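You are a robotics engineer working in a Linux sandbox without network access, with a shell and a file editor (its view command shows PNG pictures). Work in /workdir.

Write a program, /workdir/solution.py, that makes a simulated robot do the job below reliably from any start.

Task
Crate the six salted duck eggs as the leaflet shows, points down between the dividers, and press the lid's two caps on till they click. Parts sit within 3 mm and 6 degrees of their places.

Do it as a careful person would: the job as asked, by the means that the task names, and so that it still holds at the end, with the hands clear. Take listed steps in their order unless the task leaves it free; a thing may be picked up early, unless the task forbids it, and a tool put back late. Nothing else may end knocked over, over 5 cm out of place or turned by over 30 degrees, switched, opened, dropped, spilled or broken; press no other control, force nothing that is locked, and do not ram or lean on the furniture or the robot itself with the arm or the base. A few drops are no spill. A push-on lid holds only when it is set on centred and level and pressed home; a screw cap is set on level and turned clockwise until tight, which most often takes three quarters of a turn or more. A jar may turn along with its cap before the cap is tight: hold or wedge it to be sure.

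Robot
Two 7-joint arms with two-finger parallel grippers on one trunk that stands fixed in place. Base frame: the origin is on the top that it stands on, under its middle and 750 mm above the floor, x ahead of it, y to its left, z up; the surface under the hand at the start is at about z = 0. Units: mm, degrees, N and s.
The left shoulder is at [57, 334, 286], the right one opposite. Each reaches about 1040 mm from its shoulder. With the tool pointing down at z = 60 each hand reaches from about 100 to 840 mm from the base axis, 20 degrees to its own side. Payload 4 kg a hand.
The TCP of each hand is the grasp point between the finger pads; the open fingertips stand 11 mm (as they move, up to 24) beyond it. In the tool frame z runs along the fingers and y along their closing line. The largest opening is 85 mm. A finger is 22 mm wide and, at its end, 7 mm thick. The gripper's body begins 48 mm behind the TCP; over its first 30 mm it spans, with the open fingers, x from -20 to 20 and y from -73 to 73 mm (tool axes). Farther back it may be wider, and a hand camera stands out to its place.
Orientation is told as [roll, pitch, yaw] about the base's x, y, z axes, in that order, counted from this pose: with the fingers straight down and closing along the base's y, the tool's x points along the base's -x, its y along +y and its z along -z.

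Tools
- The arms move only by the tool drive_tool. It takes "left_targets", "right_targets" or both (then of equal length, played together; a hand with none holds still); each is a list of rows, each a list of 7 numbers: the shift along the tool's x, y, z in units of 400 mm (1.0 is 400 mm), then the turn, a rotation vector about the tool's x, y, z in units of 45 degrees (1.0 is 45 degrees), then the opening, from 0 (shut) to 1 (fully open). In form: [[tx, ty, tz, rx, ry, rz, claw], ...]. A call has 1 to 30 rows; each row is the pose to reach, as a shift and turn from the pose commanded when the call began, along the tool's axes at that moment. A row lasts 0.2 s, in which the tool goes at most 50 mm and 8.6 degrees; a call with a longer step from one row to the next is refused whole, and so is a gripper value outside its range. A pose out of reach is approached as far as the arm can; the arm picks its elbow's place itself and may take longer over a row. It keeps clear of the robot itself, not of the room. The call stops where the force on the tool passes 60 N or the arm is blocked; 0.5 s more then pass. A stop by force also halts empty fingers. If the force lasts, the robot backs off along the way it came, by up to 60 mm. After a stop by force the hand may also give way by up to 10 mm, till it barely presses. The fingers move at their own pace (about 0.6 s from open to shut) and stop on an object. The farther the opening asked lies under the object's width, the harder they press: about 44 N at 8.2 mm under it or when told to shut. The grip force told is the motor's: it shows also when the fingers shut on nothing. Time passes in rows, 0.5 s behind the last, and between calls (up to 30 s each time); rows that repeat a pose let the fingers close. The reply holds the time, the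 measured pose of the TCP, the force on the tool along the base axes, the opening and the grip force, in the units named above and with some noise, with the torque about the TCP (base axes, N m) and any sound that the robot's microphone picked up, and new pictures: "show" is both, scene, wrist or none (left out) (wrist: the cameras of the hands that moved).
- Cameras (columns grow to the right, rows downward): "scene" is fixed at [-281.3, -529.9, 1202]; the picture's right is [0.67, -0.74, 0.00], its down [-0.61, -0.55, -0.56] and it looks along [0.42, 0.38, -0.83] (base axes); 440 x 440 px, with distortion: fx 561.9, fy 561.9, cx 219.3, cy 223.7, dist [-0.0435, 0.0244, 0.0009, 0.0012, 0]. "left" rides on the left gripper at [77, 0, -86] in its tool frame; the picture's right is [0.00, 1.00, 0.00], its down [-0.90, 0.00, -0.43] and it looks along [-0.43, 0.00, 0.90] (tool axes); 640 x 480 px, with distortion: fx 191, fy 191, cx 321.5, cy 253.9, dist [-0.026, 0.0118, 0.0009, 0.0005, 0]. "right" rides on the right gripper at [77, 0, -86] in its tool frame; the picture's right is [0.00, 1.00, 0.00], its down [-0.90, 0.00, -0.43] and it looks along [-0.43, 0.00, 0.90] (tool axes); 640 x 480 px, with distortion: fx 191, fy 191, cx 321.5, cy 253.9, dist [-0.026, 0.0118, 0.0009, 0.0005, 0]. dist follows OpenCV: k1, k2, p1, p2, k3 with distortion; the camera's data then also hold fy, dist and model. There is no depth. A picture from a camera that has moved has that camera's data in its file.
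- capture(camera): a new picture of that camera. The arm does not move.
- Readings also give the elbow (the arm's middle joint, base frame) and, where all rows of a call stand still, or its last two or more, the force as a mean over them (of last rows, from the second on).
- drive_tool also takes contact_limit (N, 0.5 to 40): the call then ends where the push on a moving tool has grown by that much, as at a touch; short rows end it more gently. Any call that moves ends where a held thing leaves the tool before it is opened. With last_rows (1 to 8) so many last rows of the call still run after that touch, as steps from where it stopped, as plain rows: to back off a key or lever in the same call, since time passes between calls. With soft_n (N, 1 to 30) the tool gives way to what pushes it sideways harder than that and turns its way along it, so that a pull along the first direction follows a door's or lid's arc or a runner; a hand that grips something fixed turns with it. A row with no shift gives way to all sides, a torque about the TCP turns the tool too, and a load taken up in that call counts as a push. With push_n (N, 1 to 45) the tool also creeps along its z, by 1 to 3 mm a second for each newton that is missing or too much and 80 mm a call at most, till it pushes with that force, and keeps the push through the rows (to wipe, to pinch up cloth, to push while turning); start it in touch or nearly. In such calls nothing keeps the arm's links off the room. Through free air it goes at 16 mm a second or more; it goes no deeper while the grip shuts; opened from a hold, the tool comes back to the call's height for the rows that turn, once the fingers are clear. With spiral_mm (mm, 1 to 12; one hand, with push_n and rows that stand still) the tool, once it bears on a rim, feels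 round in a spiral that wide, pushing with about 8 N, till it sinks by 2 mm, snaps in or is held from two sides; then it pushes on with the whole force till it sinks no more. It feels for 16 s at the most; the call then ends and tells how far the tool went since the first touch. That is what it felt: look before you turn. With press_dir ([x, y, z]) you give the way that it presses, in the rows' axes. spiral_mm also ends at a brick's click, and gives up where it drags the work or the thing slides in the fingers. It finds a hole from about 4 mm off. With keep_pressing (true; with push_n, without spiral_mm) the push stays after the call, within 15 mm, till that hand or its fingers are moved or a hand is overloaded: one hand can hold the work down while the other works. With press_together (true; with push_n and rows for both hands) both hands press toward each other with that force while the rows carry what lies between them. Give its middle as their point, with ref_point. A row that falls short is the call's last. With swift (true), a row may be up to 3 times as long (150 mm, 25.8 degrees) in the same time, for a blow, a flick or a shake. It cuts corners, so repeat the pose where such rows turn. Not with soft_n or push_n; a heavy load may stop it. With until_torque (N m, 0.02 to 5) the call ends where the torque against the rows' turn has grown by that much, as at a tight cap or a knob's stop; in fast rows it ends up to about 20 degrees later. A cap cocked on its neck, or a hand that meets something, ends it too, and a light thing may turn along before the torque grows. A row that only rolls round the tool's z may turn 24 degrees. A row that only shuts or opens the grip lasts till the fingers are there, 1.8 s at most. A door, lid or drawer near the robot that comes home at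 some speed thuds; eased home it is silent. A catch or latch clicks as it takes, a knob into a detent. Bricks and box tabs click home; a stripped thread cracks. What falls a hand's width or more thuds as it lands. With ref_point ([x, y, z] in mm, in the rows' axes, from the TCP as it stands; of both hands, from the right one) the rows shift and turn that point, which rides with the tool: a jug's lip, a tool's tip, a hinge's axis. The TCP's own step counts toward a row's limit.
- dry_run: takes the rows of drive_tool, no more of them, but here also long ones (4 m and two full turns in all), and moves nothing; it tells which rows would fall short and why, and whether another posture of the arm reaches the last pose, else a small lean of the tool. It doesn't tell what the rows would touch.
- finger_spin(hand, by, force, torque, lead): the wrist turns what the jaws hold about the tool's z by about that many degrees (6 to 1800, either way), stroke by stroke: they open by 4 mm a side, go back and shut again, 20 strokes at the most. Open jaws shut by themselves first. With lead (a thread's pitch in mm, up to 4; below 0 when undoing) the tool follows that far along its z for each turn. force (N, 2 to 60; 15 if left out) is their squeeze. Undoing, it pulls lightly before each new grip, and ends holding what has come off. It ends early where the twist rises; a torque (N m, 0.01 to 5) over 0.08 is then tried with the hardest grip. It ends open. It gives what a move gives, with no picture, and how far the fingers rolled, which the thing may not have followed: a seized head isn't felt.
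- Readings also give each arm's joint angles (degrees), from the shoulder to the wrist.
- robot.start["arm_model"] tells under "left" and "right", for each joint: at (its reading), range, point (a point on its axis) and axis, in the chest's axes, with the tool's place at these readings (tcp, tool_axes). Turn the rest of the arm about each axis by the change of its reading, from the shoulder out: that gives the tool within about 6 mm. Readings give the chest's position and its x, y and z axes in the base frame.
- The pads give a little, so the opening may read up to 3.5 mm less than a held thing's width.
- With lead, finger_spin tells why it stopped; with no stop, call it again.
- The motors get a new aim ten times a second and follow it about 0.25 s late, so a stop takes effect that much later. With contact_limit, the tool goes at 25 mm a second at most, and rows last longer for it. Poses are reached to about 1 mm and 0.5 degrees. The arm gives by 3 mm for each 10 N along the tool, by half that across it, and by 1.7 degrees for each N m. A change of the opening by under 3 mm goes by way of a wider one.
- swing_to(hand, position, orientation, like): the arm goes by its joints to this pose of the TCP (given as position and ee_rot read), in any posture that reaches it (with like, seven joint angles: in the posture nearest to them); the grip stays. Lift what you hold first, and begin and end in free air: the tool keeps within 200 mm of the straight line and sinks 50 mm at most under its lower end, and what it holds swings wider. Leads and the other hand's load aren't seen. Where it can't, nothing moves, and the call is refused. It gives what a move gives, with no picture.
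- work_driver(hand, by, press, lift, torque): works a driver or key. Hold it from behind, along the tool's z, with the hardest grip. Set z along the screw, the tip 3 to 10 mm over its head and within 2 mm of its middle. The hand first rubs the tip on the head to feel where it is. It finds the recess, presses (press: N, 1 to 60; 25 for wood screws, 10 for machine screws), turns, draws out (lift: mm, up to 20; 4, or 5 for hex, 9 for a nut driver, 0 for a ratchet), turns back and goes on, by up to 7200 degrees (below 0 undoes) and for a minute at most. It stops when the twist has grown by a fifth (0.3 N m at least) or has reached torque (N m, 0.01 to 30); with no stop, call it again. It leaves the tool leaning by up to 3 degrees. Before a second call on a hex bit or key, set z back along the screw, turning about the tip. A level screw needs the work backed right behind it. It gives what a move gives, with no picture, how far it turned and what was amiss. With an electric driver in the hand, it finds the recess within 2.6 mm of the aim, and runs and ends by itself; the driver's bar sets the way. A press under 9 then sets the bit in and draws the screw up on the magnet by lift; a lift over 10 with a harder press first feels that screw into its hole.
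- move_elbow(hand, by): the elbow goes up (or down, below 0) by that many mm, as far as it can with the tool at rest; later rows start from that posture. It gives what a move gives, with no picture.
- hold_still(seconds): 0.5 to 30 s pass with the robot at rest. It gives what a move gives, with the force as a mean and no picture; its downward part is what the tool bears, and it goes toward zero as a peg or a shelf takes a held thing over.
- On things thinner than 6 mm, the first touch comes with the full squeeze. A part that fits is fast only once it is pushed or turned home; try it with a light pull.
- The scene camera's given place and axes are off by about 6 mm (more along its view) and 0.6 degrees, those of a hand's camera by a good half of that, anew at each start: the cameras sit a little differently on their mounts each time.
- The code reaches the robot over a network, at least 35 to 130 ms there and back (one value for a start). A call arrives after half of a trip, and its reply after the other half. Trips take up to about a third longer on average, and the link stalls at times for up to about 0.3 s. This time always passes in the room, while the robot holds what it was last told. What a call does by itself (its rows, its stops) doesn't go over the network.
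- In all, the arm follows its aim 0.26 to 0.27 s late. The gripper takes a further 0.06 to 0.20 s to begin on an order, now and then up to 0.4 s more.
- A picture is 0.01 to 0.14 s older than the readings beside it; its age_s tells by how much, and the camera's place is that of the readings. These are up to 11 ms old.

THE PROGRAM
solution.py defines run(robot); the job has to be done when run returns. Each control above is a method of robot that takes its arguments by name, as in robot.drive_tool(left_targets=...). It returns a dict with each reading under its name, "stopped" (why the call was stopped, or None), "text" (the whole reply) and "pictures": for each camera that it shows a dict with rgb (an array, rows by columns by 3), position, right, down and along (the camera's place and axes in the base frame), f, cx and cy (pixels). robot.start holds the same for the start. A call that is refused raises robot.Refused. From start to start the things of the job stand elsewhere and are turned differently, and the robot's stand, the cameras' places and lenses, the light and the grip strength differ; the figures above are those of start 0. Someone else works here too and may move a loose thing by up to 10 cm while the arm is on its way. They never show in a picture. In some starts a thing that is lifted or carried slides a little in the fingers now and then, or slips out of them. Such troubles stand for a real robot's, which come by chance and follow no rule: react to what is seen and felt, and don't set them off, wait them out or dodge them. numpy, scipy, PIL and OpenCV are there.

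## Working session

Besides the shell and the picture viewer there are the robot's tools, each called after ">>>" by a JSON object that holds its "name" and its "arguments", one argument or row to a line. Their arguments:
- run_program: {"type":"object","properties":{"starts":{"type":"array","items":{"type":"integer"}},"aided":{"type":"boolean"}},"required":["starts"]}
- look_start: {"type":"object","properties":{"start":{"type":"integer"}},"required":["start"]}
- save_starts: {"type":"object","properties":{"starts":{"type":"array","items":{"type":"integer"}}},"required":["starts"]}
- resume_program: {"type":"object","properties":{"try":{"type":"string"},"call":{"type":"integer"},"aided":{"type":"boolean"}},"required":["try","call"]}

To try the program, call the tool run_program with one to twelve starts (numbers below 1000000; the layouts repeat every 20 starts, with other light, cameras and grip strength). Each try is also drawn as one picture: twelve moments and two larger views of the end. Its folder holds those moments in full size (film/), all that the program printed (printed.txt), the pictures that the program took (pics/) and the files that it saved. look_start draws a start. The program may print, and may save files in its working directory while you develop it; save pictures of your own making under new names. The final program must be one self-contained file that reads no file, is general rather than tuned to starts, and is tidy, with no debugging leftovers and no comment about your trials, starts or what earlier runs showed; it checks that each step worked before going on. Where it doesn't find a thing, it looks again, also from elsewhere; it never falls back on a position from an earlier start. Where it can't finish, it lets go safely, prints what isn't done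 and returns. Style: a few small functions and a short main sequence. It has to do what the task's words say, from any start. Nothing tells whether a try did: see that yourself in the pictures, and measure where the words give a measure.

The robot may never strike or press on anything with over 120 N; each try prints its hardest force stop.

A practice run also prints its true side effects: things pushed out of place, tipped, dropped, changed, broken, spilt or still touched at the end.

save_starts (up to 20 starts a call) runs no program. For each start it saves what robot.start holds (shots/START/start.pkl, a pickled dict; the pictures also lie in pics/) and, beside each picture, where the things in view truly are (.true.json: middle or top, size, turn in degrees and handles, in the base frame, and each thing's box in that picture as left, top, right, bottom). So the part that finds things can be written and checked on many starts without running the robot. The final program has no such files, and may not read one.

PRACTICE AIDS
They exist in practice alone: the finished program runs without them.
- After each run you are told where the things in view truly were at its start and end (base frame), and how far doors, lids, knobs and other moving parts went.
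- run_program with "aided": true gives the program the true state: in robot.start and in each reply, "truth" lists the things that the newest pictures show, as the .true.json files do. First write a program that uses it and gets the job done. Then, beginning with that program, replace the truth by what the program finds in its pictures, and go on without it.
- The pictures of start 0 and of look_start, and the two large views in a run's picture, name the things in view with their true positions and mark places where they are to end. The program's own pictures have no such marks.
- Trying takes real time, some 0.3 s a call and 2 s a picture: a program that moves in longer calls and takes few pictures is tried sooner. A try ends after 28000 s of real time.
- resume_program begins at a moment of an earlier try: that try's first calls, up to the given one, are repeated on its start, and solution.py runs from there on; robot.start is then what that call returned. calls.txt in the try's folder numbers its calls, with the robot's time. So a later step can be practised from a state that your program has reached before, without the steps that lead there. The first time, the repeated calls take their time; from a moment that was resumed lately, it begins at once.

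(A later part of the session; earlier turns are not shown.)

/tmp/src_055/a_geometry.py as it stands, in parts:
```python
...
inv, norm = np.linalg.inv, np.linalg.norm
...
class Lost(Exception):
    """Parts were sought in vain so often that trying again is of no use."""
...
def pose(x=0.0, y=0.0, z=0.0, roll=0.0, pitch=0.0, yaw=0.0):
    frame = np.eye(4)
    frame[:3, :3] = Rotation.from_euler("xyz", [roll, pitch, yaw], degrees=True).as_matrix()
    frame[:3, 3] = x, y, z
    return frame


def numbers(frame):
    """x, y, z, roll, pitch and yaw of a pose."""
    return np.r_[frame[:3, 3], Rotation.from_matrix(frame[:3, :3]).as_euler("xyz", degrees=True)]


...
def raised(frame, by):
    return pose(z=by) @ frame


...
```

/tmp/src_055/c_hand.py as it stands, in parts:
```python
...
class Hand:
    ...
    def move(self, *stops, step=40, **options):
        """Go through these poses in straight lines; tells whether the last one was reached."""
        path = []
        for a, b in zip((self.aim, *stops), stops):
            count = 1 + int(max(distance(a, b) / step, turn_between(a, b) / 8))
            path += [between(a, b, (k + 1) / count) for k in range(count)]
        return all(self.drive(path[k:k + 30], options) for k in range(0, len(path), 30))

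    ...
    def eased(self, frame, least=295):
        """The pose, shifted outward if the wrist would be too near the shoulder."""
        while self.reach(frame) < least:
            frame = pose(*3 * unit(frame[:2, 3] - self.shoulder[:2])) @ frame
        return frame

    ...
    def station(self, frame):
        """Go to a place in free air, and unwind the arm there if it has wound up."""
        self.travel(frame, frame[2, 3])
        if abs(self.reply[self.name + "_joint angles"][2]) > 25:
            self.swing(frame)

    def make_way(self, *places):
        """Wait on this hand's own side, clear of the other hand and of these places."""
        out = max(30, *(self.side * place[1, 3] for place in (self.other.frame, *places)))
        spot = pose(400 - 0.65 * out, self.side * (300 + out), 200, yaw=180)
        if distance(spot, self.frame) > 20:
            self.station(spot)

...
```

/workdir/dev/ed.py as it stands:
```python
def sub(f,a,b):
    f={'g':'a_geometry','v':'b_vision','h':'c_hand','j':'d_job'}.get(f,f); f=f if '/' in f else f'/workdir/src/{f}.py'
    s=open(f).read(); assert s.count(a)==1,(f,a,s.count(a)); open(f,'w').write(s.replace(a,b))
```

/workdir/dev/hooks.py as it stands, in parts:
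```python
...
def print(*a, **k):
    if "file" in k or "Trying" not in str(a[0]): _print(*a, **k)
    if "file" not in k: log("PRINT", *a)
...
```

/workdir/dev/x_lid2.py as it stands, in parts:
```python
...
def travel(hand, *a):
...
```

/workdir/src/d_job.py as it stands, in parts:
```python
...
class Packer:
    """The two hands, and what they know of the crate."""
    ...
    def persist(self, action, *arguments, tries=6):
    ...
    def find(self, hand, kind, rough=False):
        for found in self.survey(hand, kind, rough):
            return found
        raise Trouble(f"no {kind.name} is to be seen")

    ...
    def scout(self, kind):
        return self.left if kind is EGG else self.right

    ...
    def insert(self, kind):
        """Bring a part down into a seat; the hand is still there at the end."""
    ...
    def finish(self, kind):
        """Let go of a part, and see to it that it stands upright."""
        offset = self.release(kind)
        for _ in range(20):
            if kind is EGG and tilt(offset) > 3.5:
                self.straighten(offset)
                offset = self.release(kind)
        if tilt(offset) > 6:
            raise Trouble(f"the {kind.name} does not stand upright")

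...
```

>>> {"name": "resume_program", "arguments": {
  "try": "060_start117",
  "call": 252,
  "aided": true
}}

```text
start 117: the program ran to its end; ended at 3569 s after 1081 calls; force stops 0; side effects: none; picture: runs/061_start117/film.png
truly, at the start (base frame, mm): egg crate middle [265.0, 133.0, 51.0], turned -113.0 degrees; salted duck egg middle [213.0, 459.0, 40.0], turned -82.0 degrees; salted duck egg middle [227.0, 360.0, 40.0], turned -82.0 degrees; salted duck egg middle [297.0, 471.0, 40.0], turned -82.0 degrees; salted duck egg middle [311.0, 372.0, 40.0], turned -82.0 degrees; salted duck egg middle [381.0, 482.0, 40.0], turned -82.0 degrees; salted duck egg middle [395.0, 383.0, 40.0], turned -82.0 degrees; long divider middle [245.0, -117.0, 29.0], turned -88.0 degrees; short divider middle [189.0, -93.0, 29.0], turned 2.0 degrees; short divider middle [193.0, -225.0, 29.0], turned 2.0 degrees; slatted lid middle [391.0, -153.0, 43.0], turned -88.0 degrees; post cap middle [243.0, -242.0, 18.0], turned -88.0 degrees; post cap middle [289.0, -266.0, 18.0], turned -88.0 degrees; egg board middle [319.0, 423.0, 15.0], turned -82.0 degrees; egg crate leaflet middle [595.0, 159.0, 133.0], turned -90.0 degrees; crate parts board middle [321.0, -155.0, 15.0], turned -88.0 degrees
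truly, at the end (base frame, mm): egg crate middle [264.0, 132.0, 51.0], turned -113.0 degrees; salted duck egg middle [213.0, 459.0, 40.0], turned -82.0 degrees; salted duck egg middle [227.0, 360.0, 40.0], turned -82.0 degrees; salted duck egg middle [297.0, 471.0, 40.0], turned -82.0 degrees; salted duck egg middle [311.0, 372.0, 40.0], turned -82.0 degrees; salted duck egg middle [381.0, 482.0, 40.0], turned -82.0 degrees; salted duck egg middle [395.0, 383.0, 40.0], turned -82.0 degrees; long divider middle [264.0, 132.0, 30.0], turned -113.0 degrees; short divider middle [253.0, 105.0, 30.0], turned 67.0 degrees; short divider middle [119.0, -163.0, 2.0], turned 1.0 degrees; slatted lid middle [391.0, -152.0, 43.0], turned -89.0 degrees; post cap middle [253.0, -241.0, 18.0], turned -90.0 degrees; post cap middle [288.0, -265.0, 18.0], turned -89.0 degrees; crate parts board middle [320.0, -154.0, 15.0], turned -89.0 degrees; folded yellow t-shirt middle [192.0, -580.0, 31.0], turned -89.0 degrees; folded yellow t-shirt middle [195.0, -576.0, 10.0], turned -91.0 degrees
the fingers met something by the short divider
```

```bash
cd /workdir && cat /tmp/src_055/*.py > solution.py; dev/P 61; grep -lE "FINAL.* [0-9]/9 " runs/0[345]*/log.txt
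```

```text
117: @22 fingers met something by short divider; @63 <joint 1 at its end>; @63 right hand stopped; @65 <REFUSED>; @65 it found no way there; nothing moved; @67 <joint 4 at its end>; @91 fingers met something by short divider x3; @423 short divider not in fingers; @549 fingers met something by short divider x5; @1080 FINAL 0/0 58/0 0/0 166/0 198/0 217/0 248/0 270/0 296/0 313/0 473/0 295/0
runs/041_start106/log.txt
```

```bash
cd /workdir && grep -E "PRINT|TRUE short divider \(.*, ([0-9]|1[0-9]|2[0-5])\.0\)|contact_limit': [34]\}" runs/061_start117/log.txt | sed -E "s/ F \[.*\] g/ g/; s/ j \[[^]]*\]//; s/\{'contact_limit': (.)\}/c\1/; s/ +TRUE short divider/  T/; s/ +PRINT Trying again: the/ !/; s/stopped in row.*/stop/" | cut -c1-100 | head -60
```

```text
  T (221.0, -244.0, 10.0) 90 174.0 
22 drive l 727.7 c4 [221.3, -203.7, 37.8] [3.3, -1.5, 89.0] g 50.4 1.6 stop
  T (222.0, -244.0, 10.0) 90 166.0 
 ! fingers met something by the short divider
  T (222.0, -244.0, 10.0) 90 147.0 
  T (222.0, -244.0, 10.0) 90 174.0 
52 drive l 810.8 c4 [221.5, -286.4, 30.8] [-3.5, 1.4, -90.3] g 49.8 0.0 stop
  T (222.0, -244.0, 10.0) 90 27.0 
  T (222.0, -244.0, 10.0) 90 -158.0 
  T (221.0, -244.0, 10.0) 90 -103.0 
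58 drive r 831.2 c4 [387.1, -23.5, 215.9] [44.7, 0.3, -29.7] g 23.8 0.0
 ! right hand was stopped on its way
    PRINT Trying again: it found no way there; nothing moved
67 drive r 863.2 c3 [195.1, -242.4, 146.9] [-0.1, -0.2, -88.0] g 4.0 29.1 right hand out of reach, a
  T (154.0, -225.0, 8.0) 107 1.0 MOVED@68
  T (129.0, -177.0, 3.0) 91 -1.0 MOVED@89
  T (126.0, -170.0, 2.0) 90 -179.0 MOVED@90
91 drive l 928.4 c4 [145.8, -179.7, 31.9] [-10.9, 10.1, 89.5] g 50.4 0.1 stop
  T (123.0, -162.0, 2.0) 90 9.0 MOVED@91
 ! fingers met something by the short divider
  T (123.0, -161.0, 2.0) 90 2.0 
178 drive l 1152.4 c4 [239.8, 109.4, 61.0] [-9.8, -9.8, 158.4] g 17.3 0.0 stop
 ! fingers met something by the short divider
305 drive l 1493.7 c4 [140.3, -118.6, 29.5] [1.3, 1.9, 91.8] g 50.1 0.2 stop
 ! fingers met something by the short divider
420 drive l 1801.4 c4 [123.4, -147.6, 22.5] [2.9, 0.9, 92.1] g 50.8 0.1 stop
  T (119.0, -163.0, 2.0) 90 -4.0 
  T (119.0, -163.0, 2.0) 90 1.0 
 ! short divider is not in the fingers
549 drive l 2133.1 c4 [118.1, -121.4, 22.4] [2.7, 0.7, 91.2] g 50.5 0.2 stop
 ! fingers met something by the short divider
669 drive r 2447.9 c4 [120.7, -194.3, 25.4] [-4.1, -30.9, -87.1] g 50.5 0.2 stop
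 ! fingers met something by the short divider
806 drive l 2825.3 c4 [119.8, -149.0, 22.7] [3.1, 0.8, 91.4] g 50.5 0.1 stop
 ! fingers met something by the short divider
936 drive l 3175.7 c4 [120.4, -170.4, 25.1] [3.3, 21.0, 92.5] g 50.4 0.0 stop
 ! fingers met something by the short divider
1080 drive l 3569.1 c4 [118.2, -120.7, 22.4] [2.6, 0.8, 91.4] g 50.5 0.1 stop
    PRINT the fingers met something by the short divider
```

```bash
cd /workdir && awk '$1==55,$1==69' runs/061_start117/log.txt | grep -E "^[0-9]|REF" | sed -E "s/ F \[[^]]*\] g/ g/" | cut -c1-260; for r in 048_start5227 050_start100 054_start112 049_start103; do grep -E "^[0-9]+ drive r.*\[-?4[345]\.., " runs/$r/log.txt | tail -1 | sed -E "s/ F \[[^]]*\] g/ g/" | cut -c1-160; done
```

```text
55 drive l 814.0  [221.5, -286.2, 70.8] [-3.6, 1.3, -90.3] g 38.1 29.1 j [85, 60, 31, 55, -31, 73, -148]
56 drive l 819.6  [351.2, 34.0, 214.7] [44.4, 0.2, 150.1] g 38.1 28.3 j [0, 29, -21, 107, -39, 60, 35]
57 drive r 828.2  [366.4, -59.1, 258.6] [44.7, 0.2, -29.6] g 23.8 0.1 j [116, -20, 79, 138, -10, 5, 129]
58 drive r 831.2 {'contact_limit': 4} [387.1, -23.5, 215.9] [44.7, 0.3, -29.7] g 23.8 0.0 j [148, -23, 108, 137, -9, -6, 129]
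59 drive r 832.6  [387.4, -23.9, 215.7] [44.3, 0.0, -29.9] g 4.0 28.9 j [148, -22, 109, 137, -9, -6, 129]
60 drive l 834.0  [351.3, 33.8, 214.6] [44.5, 0.2, 150.2] g 58.2 0.0 j [0, 29, -21, 107, -39, 60, 35]
61 drive l 836.0  [375.3, 76.3, 265.0] [44.3, -0.1, 149.8] g 58.2 0.0 j [-5, 25, -19, 100, -35, 72, 32]
62 drive l 839.8  [291.4, 466.7, 201.0] [0.2, 0.0, 179.9] g 58.2 0.0 j [-26, 3, 4, 125, 0, 51, 31]
63 drive r 844.9  [364.6, 10.7, 223.2] [22.5, 0.8, -61.5] g 4.0 28.9 j [175, -36, 94, 115, 64, 60, 9] right hand out of reach, approached as far as the arm can: row 8 (row 8: joint 1 at its end (1 is at the shoulder); short by 4.0 mm and 3.0 degrees)
64 drive l 847.0  [381.2, 328.5, 199.9] [0.0, -0.1, 179.8] g 58.2 0.0 j [-6, 10, -7, 117, 1, 52, -1]
65 drive r 851.2  [382.1, -331.3, 201.0] [-0.1, 0.2, -179.7] g 4.0 29.6 j [117, -24, 102, 119, 28, 58, -30]
REFUSED swing_to it found no way there; nothing moved
66 drive r 854.9  [194.6, -243.6, 190.6] [0.0, 0.0, -87.9] g 4.0 29.0 j [118, -33, 53, 141, 29, 62, 6]
67 drive r 863.2 {'contact_limit': 3} [195.1, -242.4, 146.9] [-0.1, -0.2, -88.0] g 4.0 29.1 j [-54, -14, -69, 145, -20, 42, 93] right hand out of reach, approached as far as the arm can: row 16 (row 16: joint 4 at its end (1 is at the shoulder); short by 4.0 m
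68 drive r 864.4  [195.3, -242.1, 147.0] [0.0, -0.2, -87.9] g 14.2 0.1 j [-54, -14, -69, 145, -20, 42, 92]
69 drive r 868.5  [300.2, -289.9, 229.7] [0.0, -12.4, -179.8] g 14.2 0.0 j [-110, -34, -83, 115, -28, 82, 39]
73 drive r 405.3  [383.2, -17.2, 213.0] [-45.8, 1.6, -177.5] g 4.4 28.6 j [0, 22, -20, 121, -62, 41, 36]
61 drive r 297.6  [379.7, -16.5, 216.5] [-45.2, 0.1, 179.9] g 4.1 19.7 j [-14, 24, -40, 121, -54, 32, 24]
240 drive r 600.8  [362.1, -18.7, 216.8] [-45.3, -0.2, 179.6] g 4.1 34.9 j [-16, 23, -43, 124, -56, 31, 25]
```

```bash
cd /workdir && python3 - <<'E'
import sys; sys.path.insert(0,'dev')
from ed import sub
sub('g','''class Lost(Exception):
    """Parts were sought in vain so often that trying again is of no use."""


''','')
sub('j','''        self.vain_searches = 0
''','')
sub('j','''        with suppress(Trouble):
            return self.find(self.scout(kind), kind)
        self.vain_searches += 1
        raise (Trouble if self.vain_searches < 6 else Lost)(f"no {kind.name} is to be seen")
''','''        return self.find(self.scout(kind), kind)
''')
sub('j','''except (Lost, *packer.errors) as trouble''','''except packer.errors as trouble''')
sub('j','''                if not tries_left:
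''','''                if not tries_left or self.worker.reply["t"] > self.deadline:
''')
sub('j','''        self.errors = (Trouble, robot.Refused)
''','''        self.errors, self.deadline = (Trouble, robot.Refused), robot.start["t"] + PATIENCE
''')
sub('j','''# From where a hand looks for things''','''PATIENCE = 2200  # after this many seconds a step that fails is not tried again

# From where a hand looks for things''')
sub('j','''    try:
        packer.persist(packer.withdraw)
''','''    packer.deadline += PATIENCE
    try:
        packer.persist(packer.withdraw)
''')
sub('j','''place = raised(hand.source @ inv(hand.load), -3)''','''place = hand.eased(raised(hand.source @ inv(hand.load), -3), 250)''')
sub('j','''        taker.travel(target @ pose(z=60))
''','''        taker.station(pose(420, 260 * taker.side, 250, yaw=numbers(target)[5]))
        taker.travel(target @ pose(z=60))
''')
E
cat > dev/x_kin.py <<'E'

def run(robot):
    p = Packer(robot); L, R = p.hands
    try:
        R.station(pose(230, -560, 200, yaw=180))
        L.travel(pose(351.2, 34.0, 214.7, 44.4, 0.2, 150.1))
        target = pose(387.1, -23.5, 215.9, 44.7, 0.3, -29.7); R.opening = 24
        R.station(pose(420, -260, 250, yaw=numbers(target)[5]))
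        R.travel(target @ pose(z=60)); R.move(target, step=5)
        L.move(L.aim @ pose(z=70), step=10); L.make_way(pose(277, 159))
        R.travel(pose(270, 142, 175, yaw=-113), 175)
        R.make_way()
    except p.errors as t: print(t)
E
dev/B dev/x_kin.py
```

```text
(no output)
```

>>> {"name": "resume_program", "arguments": {
  "try": "059_start117",
  "call": 6
}}

```text
start 117: the program ran to its end; ended at 62 s after 10 calls; force stops 0; side effects: none; picture: runs/062_start117/film.png
truly, at the start (base frame, mm): egg crate middle [265.0, 133.0, 51.0], turned -113.0 degrees; salted duck egg middle [213.0, 459.0, 40.0], turned -82.0 degrees; salted duck egg middle [227.0, 360.0, 40.0], turned -82.0 degrees; salted duck egg middle [297.0, 471.0, 40.0], turned -82.0 degrees; salted duck egg middle [311.0, 372.0, 40.0], turned -82.0 degrees; salted duck egg middle [381.0, 482.0, 40.0], turned -82.0 degrees; salted duck egg middle [395.0, 383.0, 40.0], turned -82.0 degrees; long divider middle [245.0, -117.0, 29.0], turned -88.0 degrees; short divider middle [189.0, -93.0, 29.0], turned 2.0 degrees; short divider middle [193.0, -225.0, 29.0], turned 2.0 degrees; slatted lid middle [391.0, -153.0, 43.0], turned -88.0 degrees; post cap middle [243.0, -242.0, 18.0], turned -88.0 degrees; post cap middle [289.0, -266.0, 18.0], turned -88.0 degrees; egg board middle [319.0, 423.0, 15.0], turned -82.0 degrees; egg crate leaflet middle [595.0, 159.0, 133.0], turned -90.0 degrees; crate parts board middle [321.0, -155.0, 15.0], turned -88.0 degrees
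truly, at the end (base frame, mm): egg crate middle [265.0, 133.0, 51.0], turned -113.0 degrees; salted duck egg middle [213.0, 459.0, 40.0], turned -82.0 degrees; salted duck egg middle [227.0, 360.0, 40.0], turned -82.0 degrees; salted duck egg middle [297.0, 471.0, 40.0], turned -82.0 degrees; salted duck egg middle [311.0, 372.0, 40.0], turned -82.0 degrees; salted duck egg middle [381.0, 482.0, 40.0], turned -82.0 degrees; salted duck egg middle [395.0, 383.0, 40.0], turned -82.0 degrees; long divider middle [245.0, -117.0, 29.0], turned -88.0 degrees; short divider middle [189.0, -93.0, 29.0], turned 2.0 degrees; short divider middle [193.0, -225.0, 29.0], turned 2.0 degrees; slatted lid middle [391.0, -153.0, 43.0], turned -88.0 degrees; post cap middle [243.0, -242.0, 18.0], turned -88.0 degrees; post cap middle [289.0, -266.0, 18.0], turned -88.0 degrees; egg board middle [319.0, 423.0, 15.0], turned -82.0 degrees; crate parts board middle [321.0, -155.0, 15.0], turned -88.0 degrees; folded yellow t-shirt middle [192.0, -580.0, 31.0], turned -89.0 degrees
```

```bash
cd /workdir && cat src/*.py > solution.py; grep -E "^[0-9]|REF" runs/062_*/log.txt | sed -E "s/ F \[[^]]*\] g/ g/" | cut -c1-200; awk 'length>120' solution.py | wc -l; grep -n "Lost\|vain" solution.py
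```

```text
1 drive r 28.9  [229.3, -560.7, 198.8] [0.0, 0.1, 179.8] g 84.9 0.0 j [-31, 5, 24, 123, -3, 51, 57]
2 drive l 31.9  [350.2, 33.7, 216.2] [44.6, 0.3, 149.7] g 85.4 0.1 j [7, 27, -10, 108, -43, 64, 39]
3 drive r 37.3  [419.8, -260.1, 250.8] [0.0, 0.2, -29.6] g 24.2 0.0 j [2, 12, -10, 104, 2, 64, 137]
4 drive r 41.3  [365.8, -60.6, 261.1] [44.6, 0.0, -29.8] g 24.2 0.0 j [-56, 20, -93, 135, -6, 5, 126]
5 drive r 44.5  [387.4, -22.2, 215.6] [44.7, 0.2, -29.6] g 24.2 0.0 j [-23, 23, -64, 134, -6, -6, 125]
6 drive l 46.7  [374.4, 76.8, 265.6] [44.7, 0.5, 149.8] g 85.4 0.1 j [2, 24, -8, 101, -39, 75, 37]
7 drive l 49.6  [296.3, 459.5, 199.7] [0.1, -0.1, 179.9] g 85.4 0.1 j [-15, 3, 13, 125, -1, 51, 30]
8 drive r 54.1  [270.2, 142.8, 175.5] [0.2, 0.1, -112.9] g 24.2 0.1 j [77, 35, 19, 83, -12, 63, 11]
9 drive r 58.7  [380.7, -331.2, 199.1] [-0.4, 0.0, -179.8] g 24.2 0.1 j [39, 12, 48, 119, -11, 53, 15]
10 swing r 61.7  [380.8, -330.0, 199.8] [-0.2, -0.1, 179.8] g 24.2 0.1 j [0, 9, 1, 117, 0, 52, 0]
0
```

```bash
cd /workdir && sed -i 's/tilt(offset) > 3.5:/tilt(offset) > 3:/' src/d_job.py && cat src/*.py > solution.py && python3 -c "import solution" && awk 'length>120' solution.py | wc -l; rm -rf /tmp/src_063; cp -r src /tmp/src_063; diff <(cat /tmp/src_055/*.py) solution.py | grep '^>' | cut -c1-130 | head -90; tail -20 solution.py; md5sum solution.py
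```

```text
0
> LID = Kind("lid", lid_shape(), 8, 0.55, top=45, levels=(-2, 18, 44), seats=[pose(z=RIM)],
>     def settle(way, sway):
>         frame = pose(*best[:3, 3], yaw=numbers(guess)[5]) @ way
>             frame, score, _ = fit(views, sought.shape, frame, spread, blockers, pose(*frame[:3, 3]))
>     sought = replace(kind, shape=kind.fallen or kind.shape, least=0.47 if kind.plate else 0.55)
>         cost, best = cheapest(settle(way, 0 if kind is CAP else 3) for way in ways)
>     if kind is CAP and -cost < sought.least:  # then it may lean on something
>         _, best = cheapest(settle(way, 3) for way in ways)
>     return locate(views, sought, best, (0,) * 6, blockers)
> PATIENCE = 2200  # after this many seconds a step that fails is not tried again
> 
>         self.errors, self.deadline = (Trouble, robot.Refused), robot.start["t"] + PATIENCE
>         self.doubts = []  # the seats of the eggs that a falling lid may have knocked askew
>                 if not tries_left or self.worker.reply["t"] > self.deadline:
>             if kind.seats and len(kind.seats) > 1:
>                 found = [part for part in found if self.is_loose(part, tilt(part) > 45)]
>             if found:
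>             return egg_offset(views, self.goal, [other for other in blockers if distance(other[1], self.goal) > 1])
>     def finish(self, kind):
>         """Let go of a part, and see to it that it stands upright."""
>         offset = self.release(kind)
>         for _ in range(20):
>             if kind is EGG and tilt(offset) > 3:
>                 self.straighten(offset)
>                 offset = self.release(kind)
>         if tilt(offset) > 6:
>             raise Trouble(f"the {kind.name} does not stand upright")
> 
>             place = hand.eased(raised(hand.source @ inv(hand.load), -3), 250)
>         room = [POST_ROOM] + [BOX_ROOM] * (not self.free_seats(SHORT)) + [HANDLE_ROOM] * (not self.free_seats(LID))
>         """Take a divider that lies flat by its edges, 60 mm from where the other hand is to take it.
>         A shifted grip is for one that lies among obstacles, and only serves to move it along."""
>         def option(hand, face, turn, slant, shift):
>             grip = pose(kind.grips[0][0, 3] - 60 + shift, roll=-roll) @ pose(pitch=slant, yaw=turn)
>             cost += meeting(hand, pose(-shift) @ grip, kind.grips[0])[0] + abs(slant) / 15 + shift / 8
>             return cost, hand, turned, grip, shift
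>         ways = itertools.product(self.hands, kind.turns, kind.turns, range(-30, 40, 10), (0, 28, 42))
>         cost, self.worker, part, grip, shift = cheapest(itertools.starmap(option, ways))
>         if shift:
>             self.worker.source = part @ pose(shift)
>             self.put_back()
>         taker.station(pose(420, 260 * taker.side, 250, yaw=numbers(target)[5]))
>                 if kind is LID or self.is_loose(part, kind.plate) == self.is_loose(guess, kind.plate):
>         return self.find(self.scout(kind), kind)
>             self.recheck_eggs()
>             if parts or (kind.plate and self.worker.holds()):
>             self.doubts = list(EGG.seats) if kind is LID else []
>     def visit_egg(self):
>         """Bring the hands to the seat as if they had put its egg in."""
>         _, self.worker, grip = cheapest((easiest(hand, self.goal, EGG.seatings, grip)[0] + tilt(grip) / 20, hand, grip)
>                                         for hand in self.hands for grip in EGG.grips)
>         self.worker.load = inv(grip)
>         self.hover(EGG)
> 
>     def recheck_eggs(self):
>         while self.doubts:
>             self.find_crate(self.left)
>             self.seat = self.doubts[-1]
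>             self.visit_egg()
>             self.finish(EGG)
>             self.doubts.pop()
> 
>         """Tell whether an egg has fallen into a free cell, and if so, visit it."""
>                 self.visit_egg()
>         self.finish(kind)
>     except packer.errors as trouble:
>     packer.deadline += PATIENCE
        self.worker.make_way()


def run(robot):
    packer = Packer(robot)
    try:
        for hand in packer.hands:
            packer.persist(hand.get_ready)
        for hand in packer.hands:
            packer.persist(packer.calibrate, hand)
        for kind in STEPS:
            packer.pack(kind)
        print("The crate is packed and both caps have clicked.")
    except packer.errors as trouble:
        print(f"Stopped: {trouble}. Not done:", ", ".join(kind.name for kind in STEPS[len(packer.packed):]))
    packer.deadline += PATIENCE
    try:
        packer.persist(packer.withdraw)
    except packer.errors as trouble:
        print(f"The hands are not clear: {trouble}")
550f087bfee45f68017aa395dd0c99dd  solution.py
```

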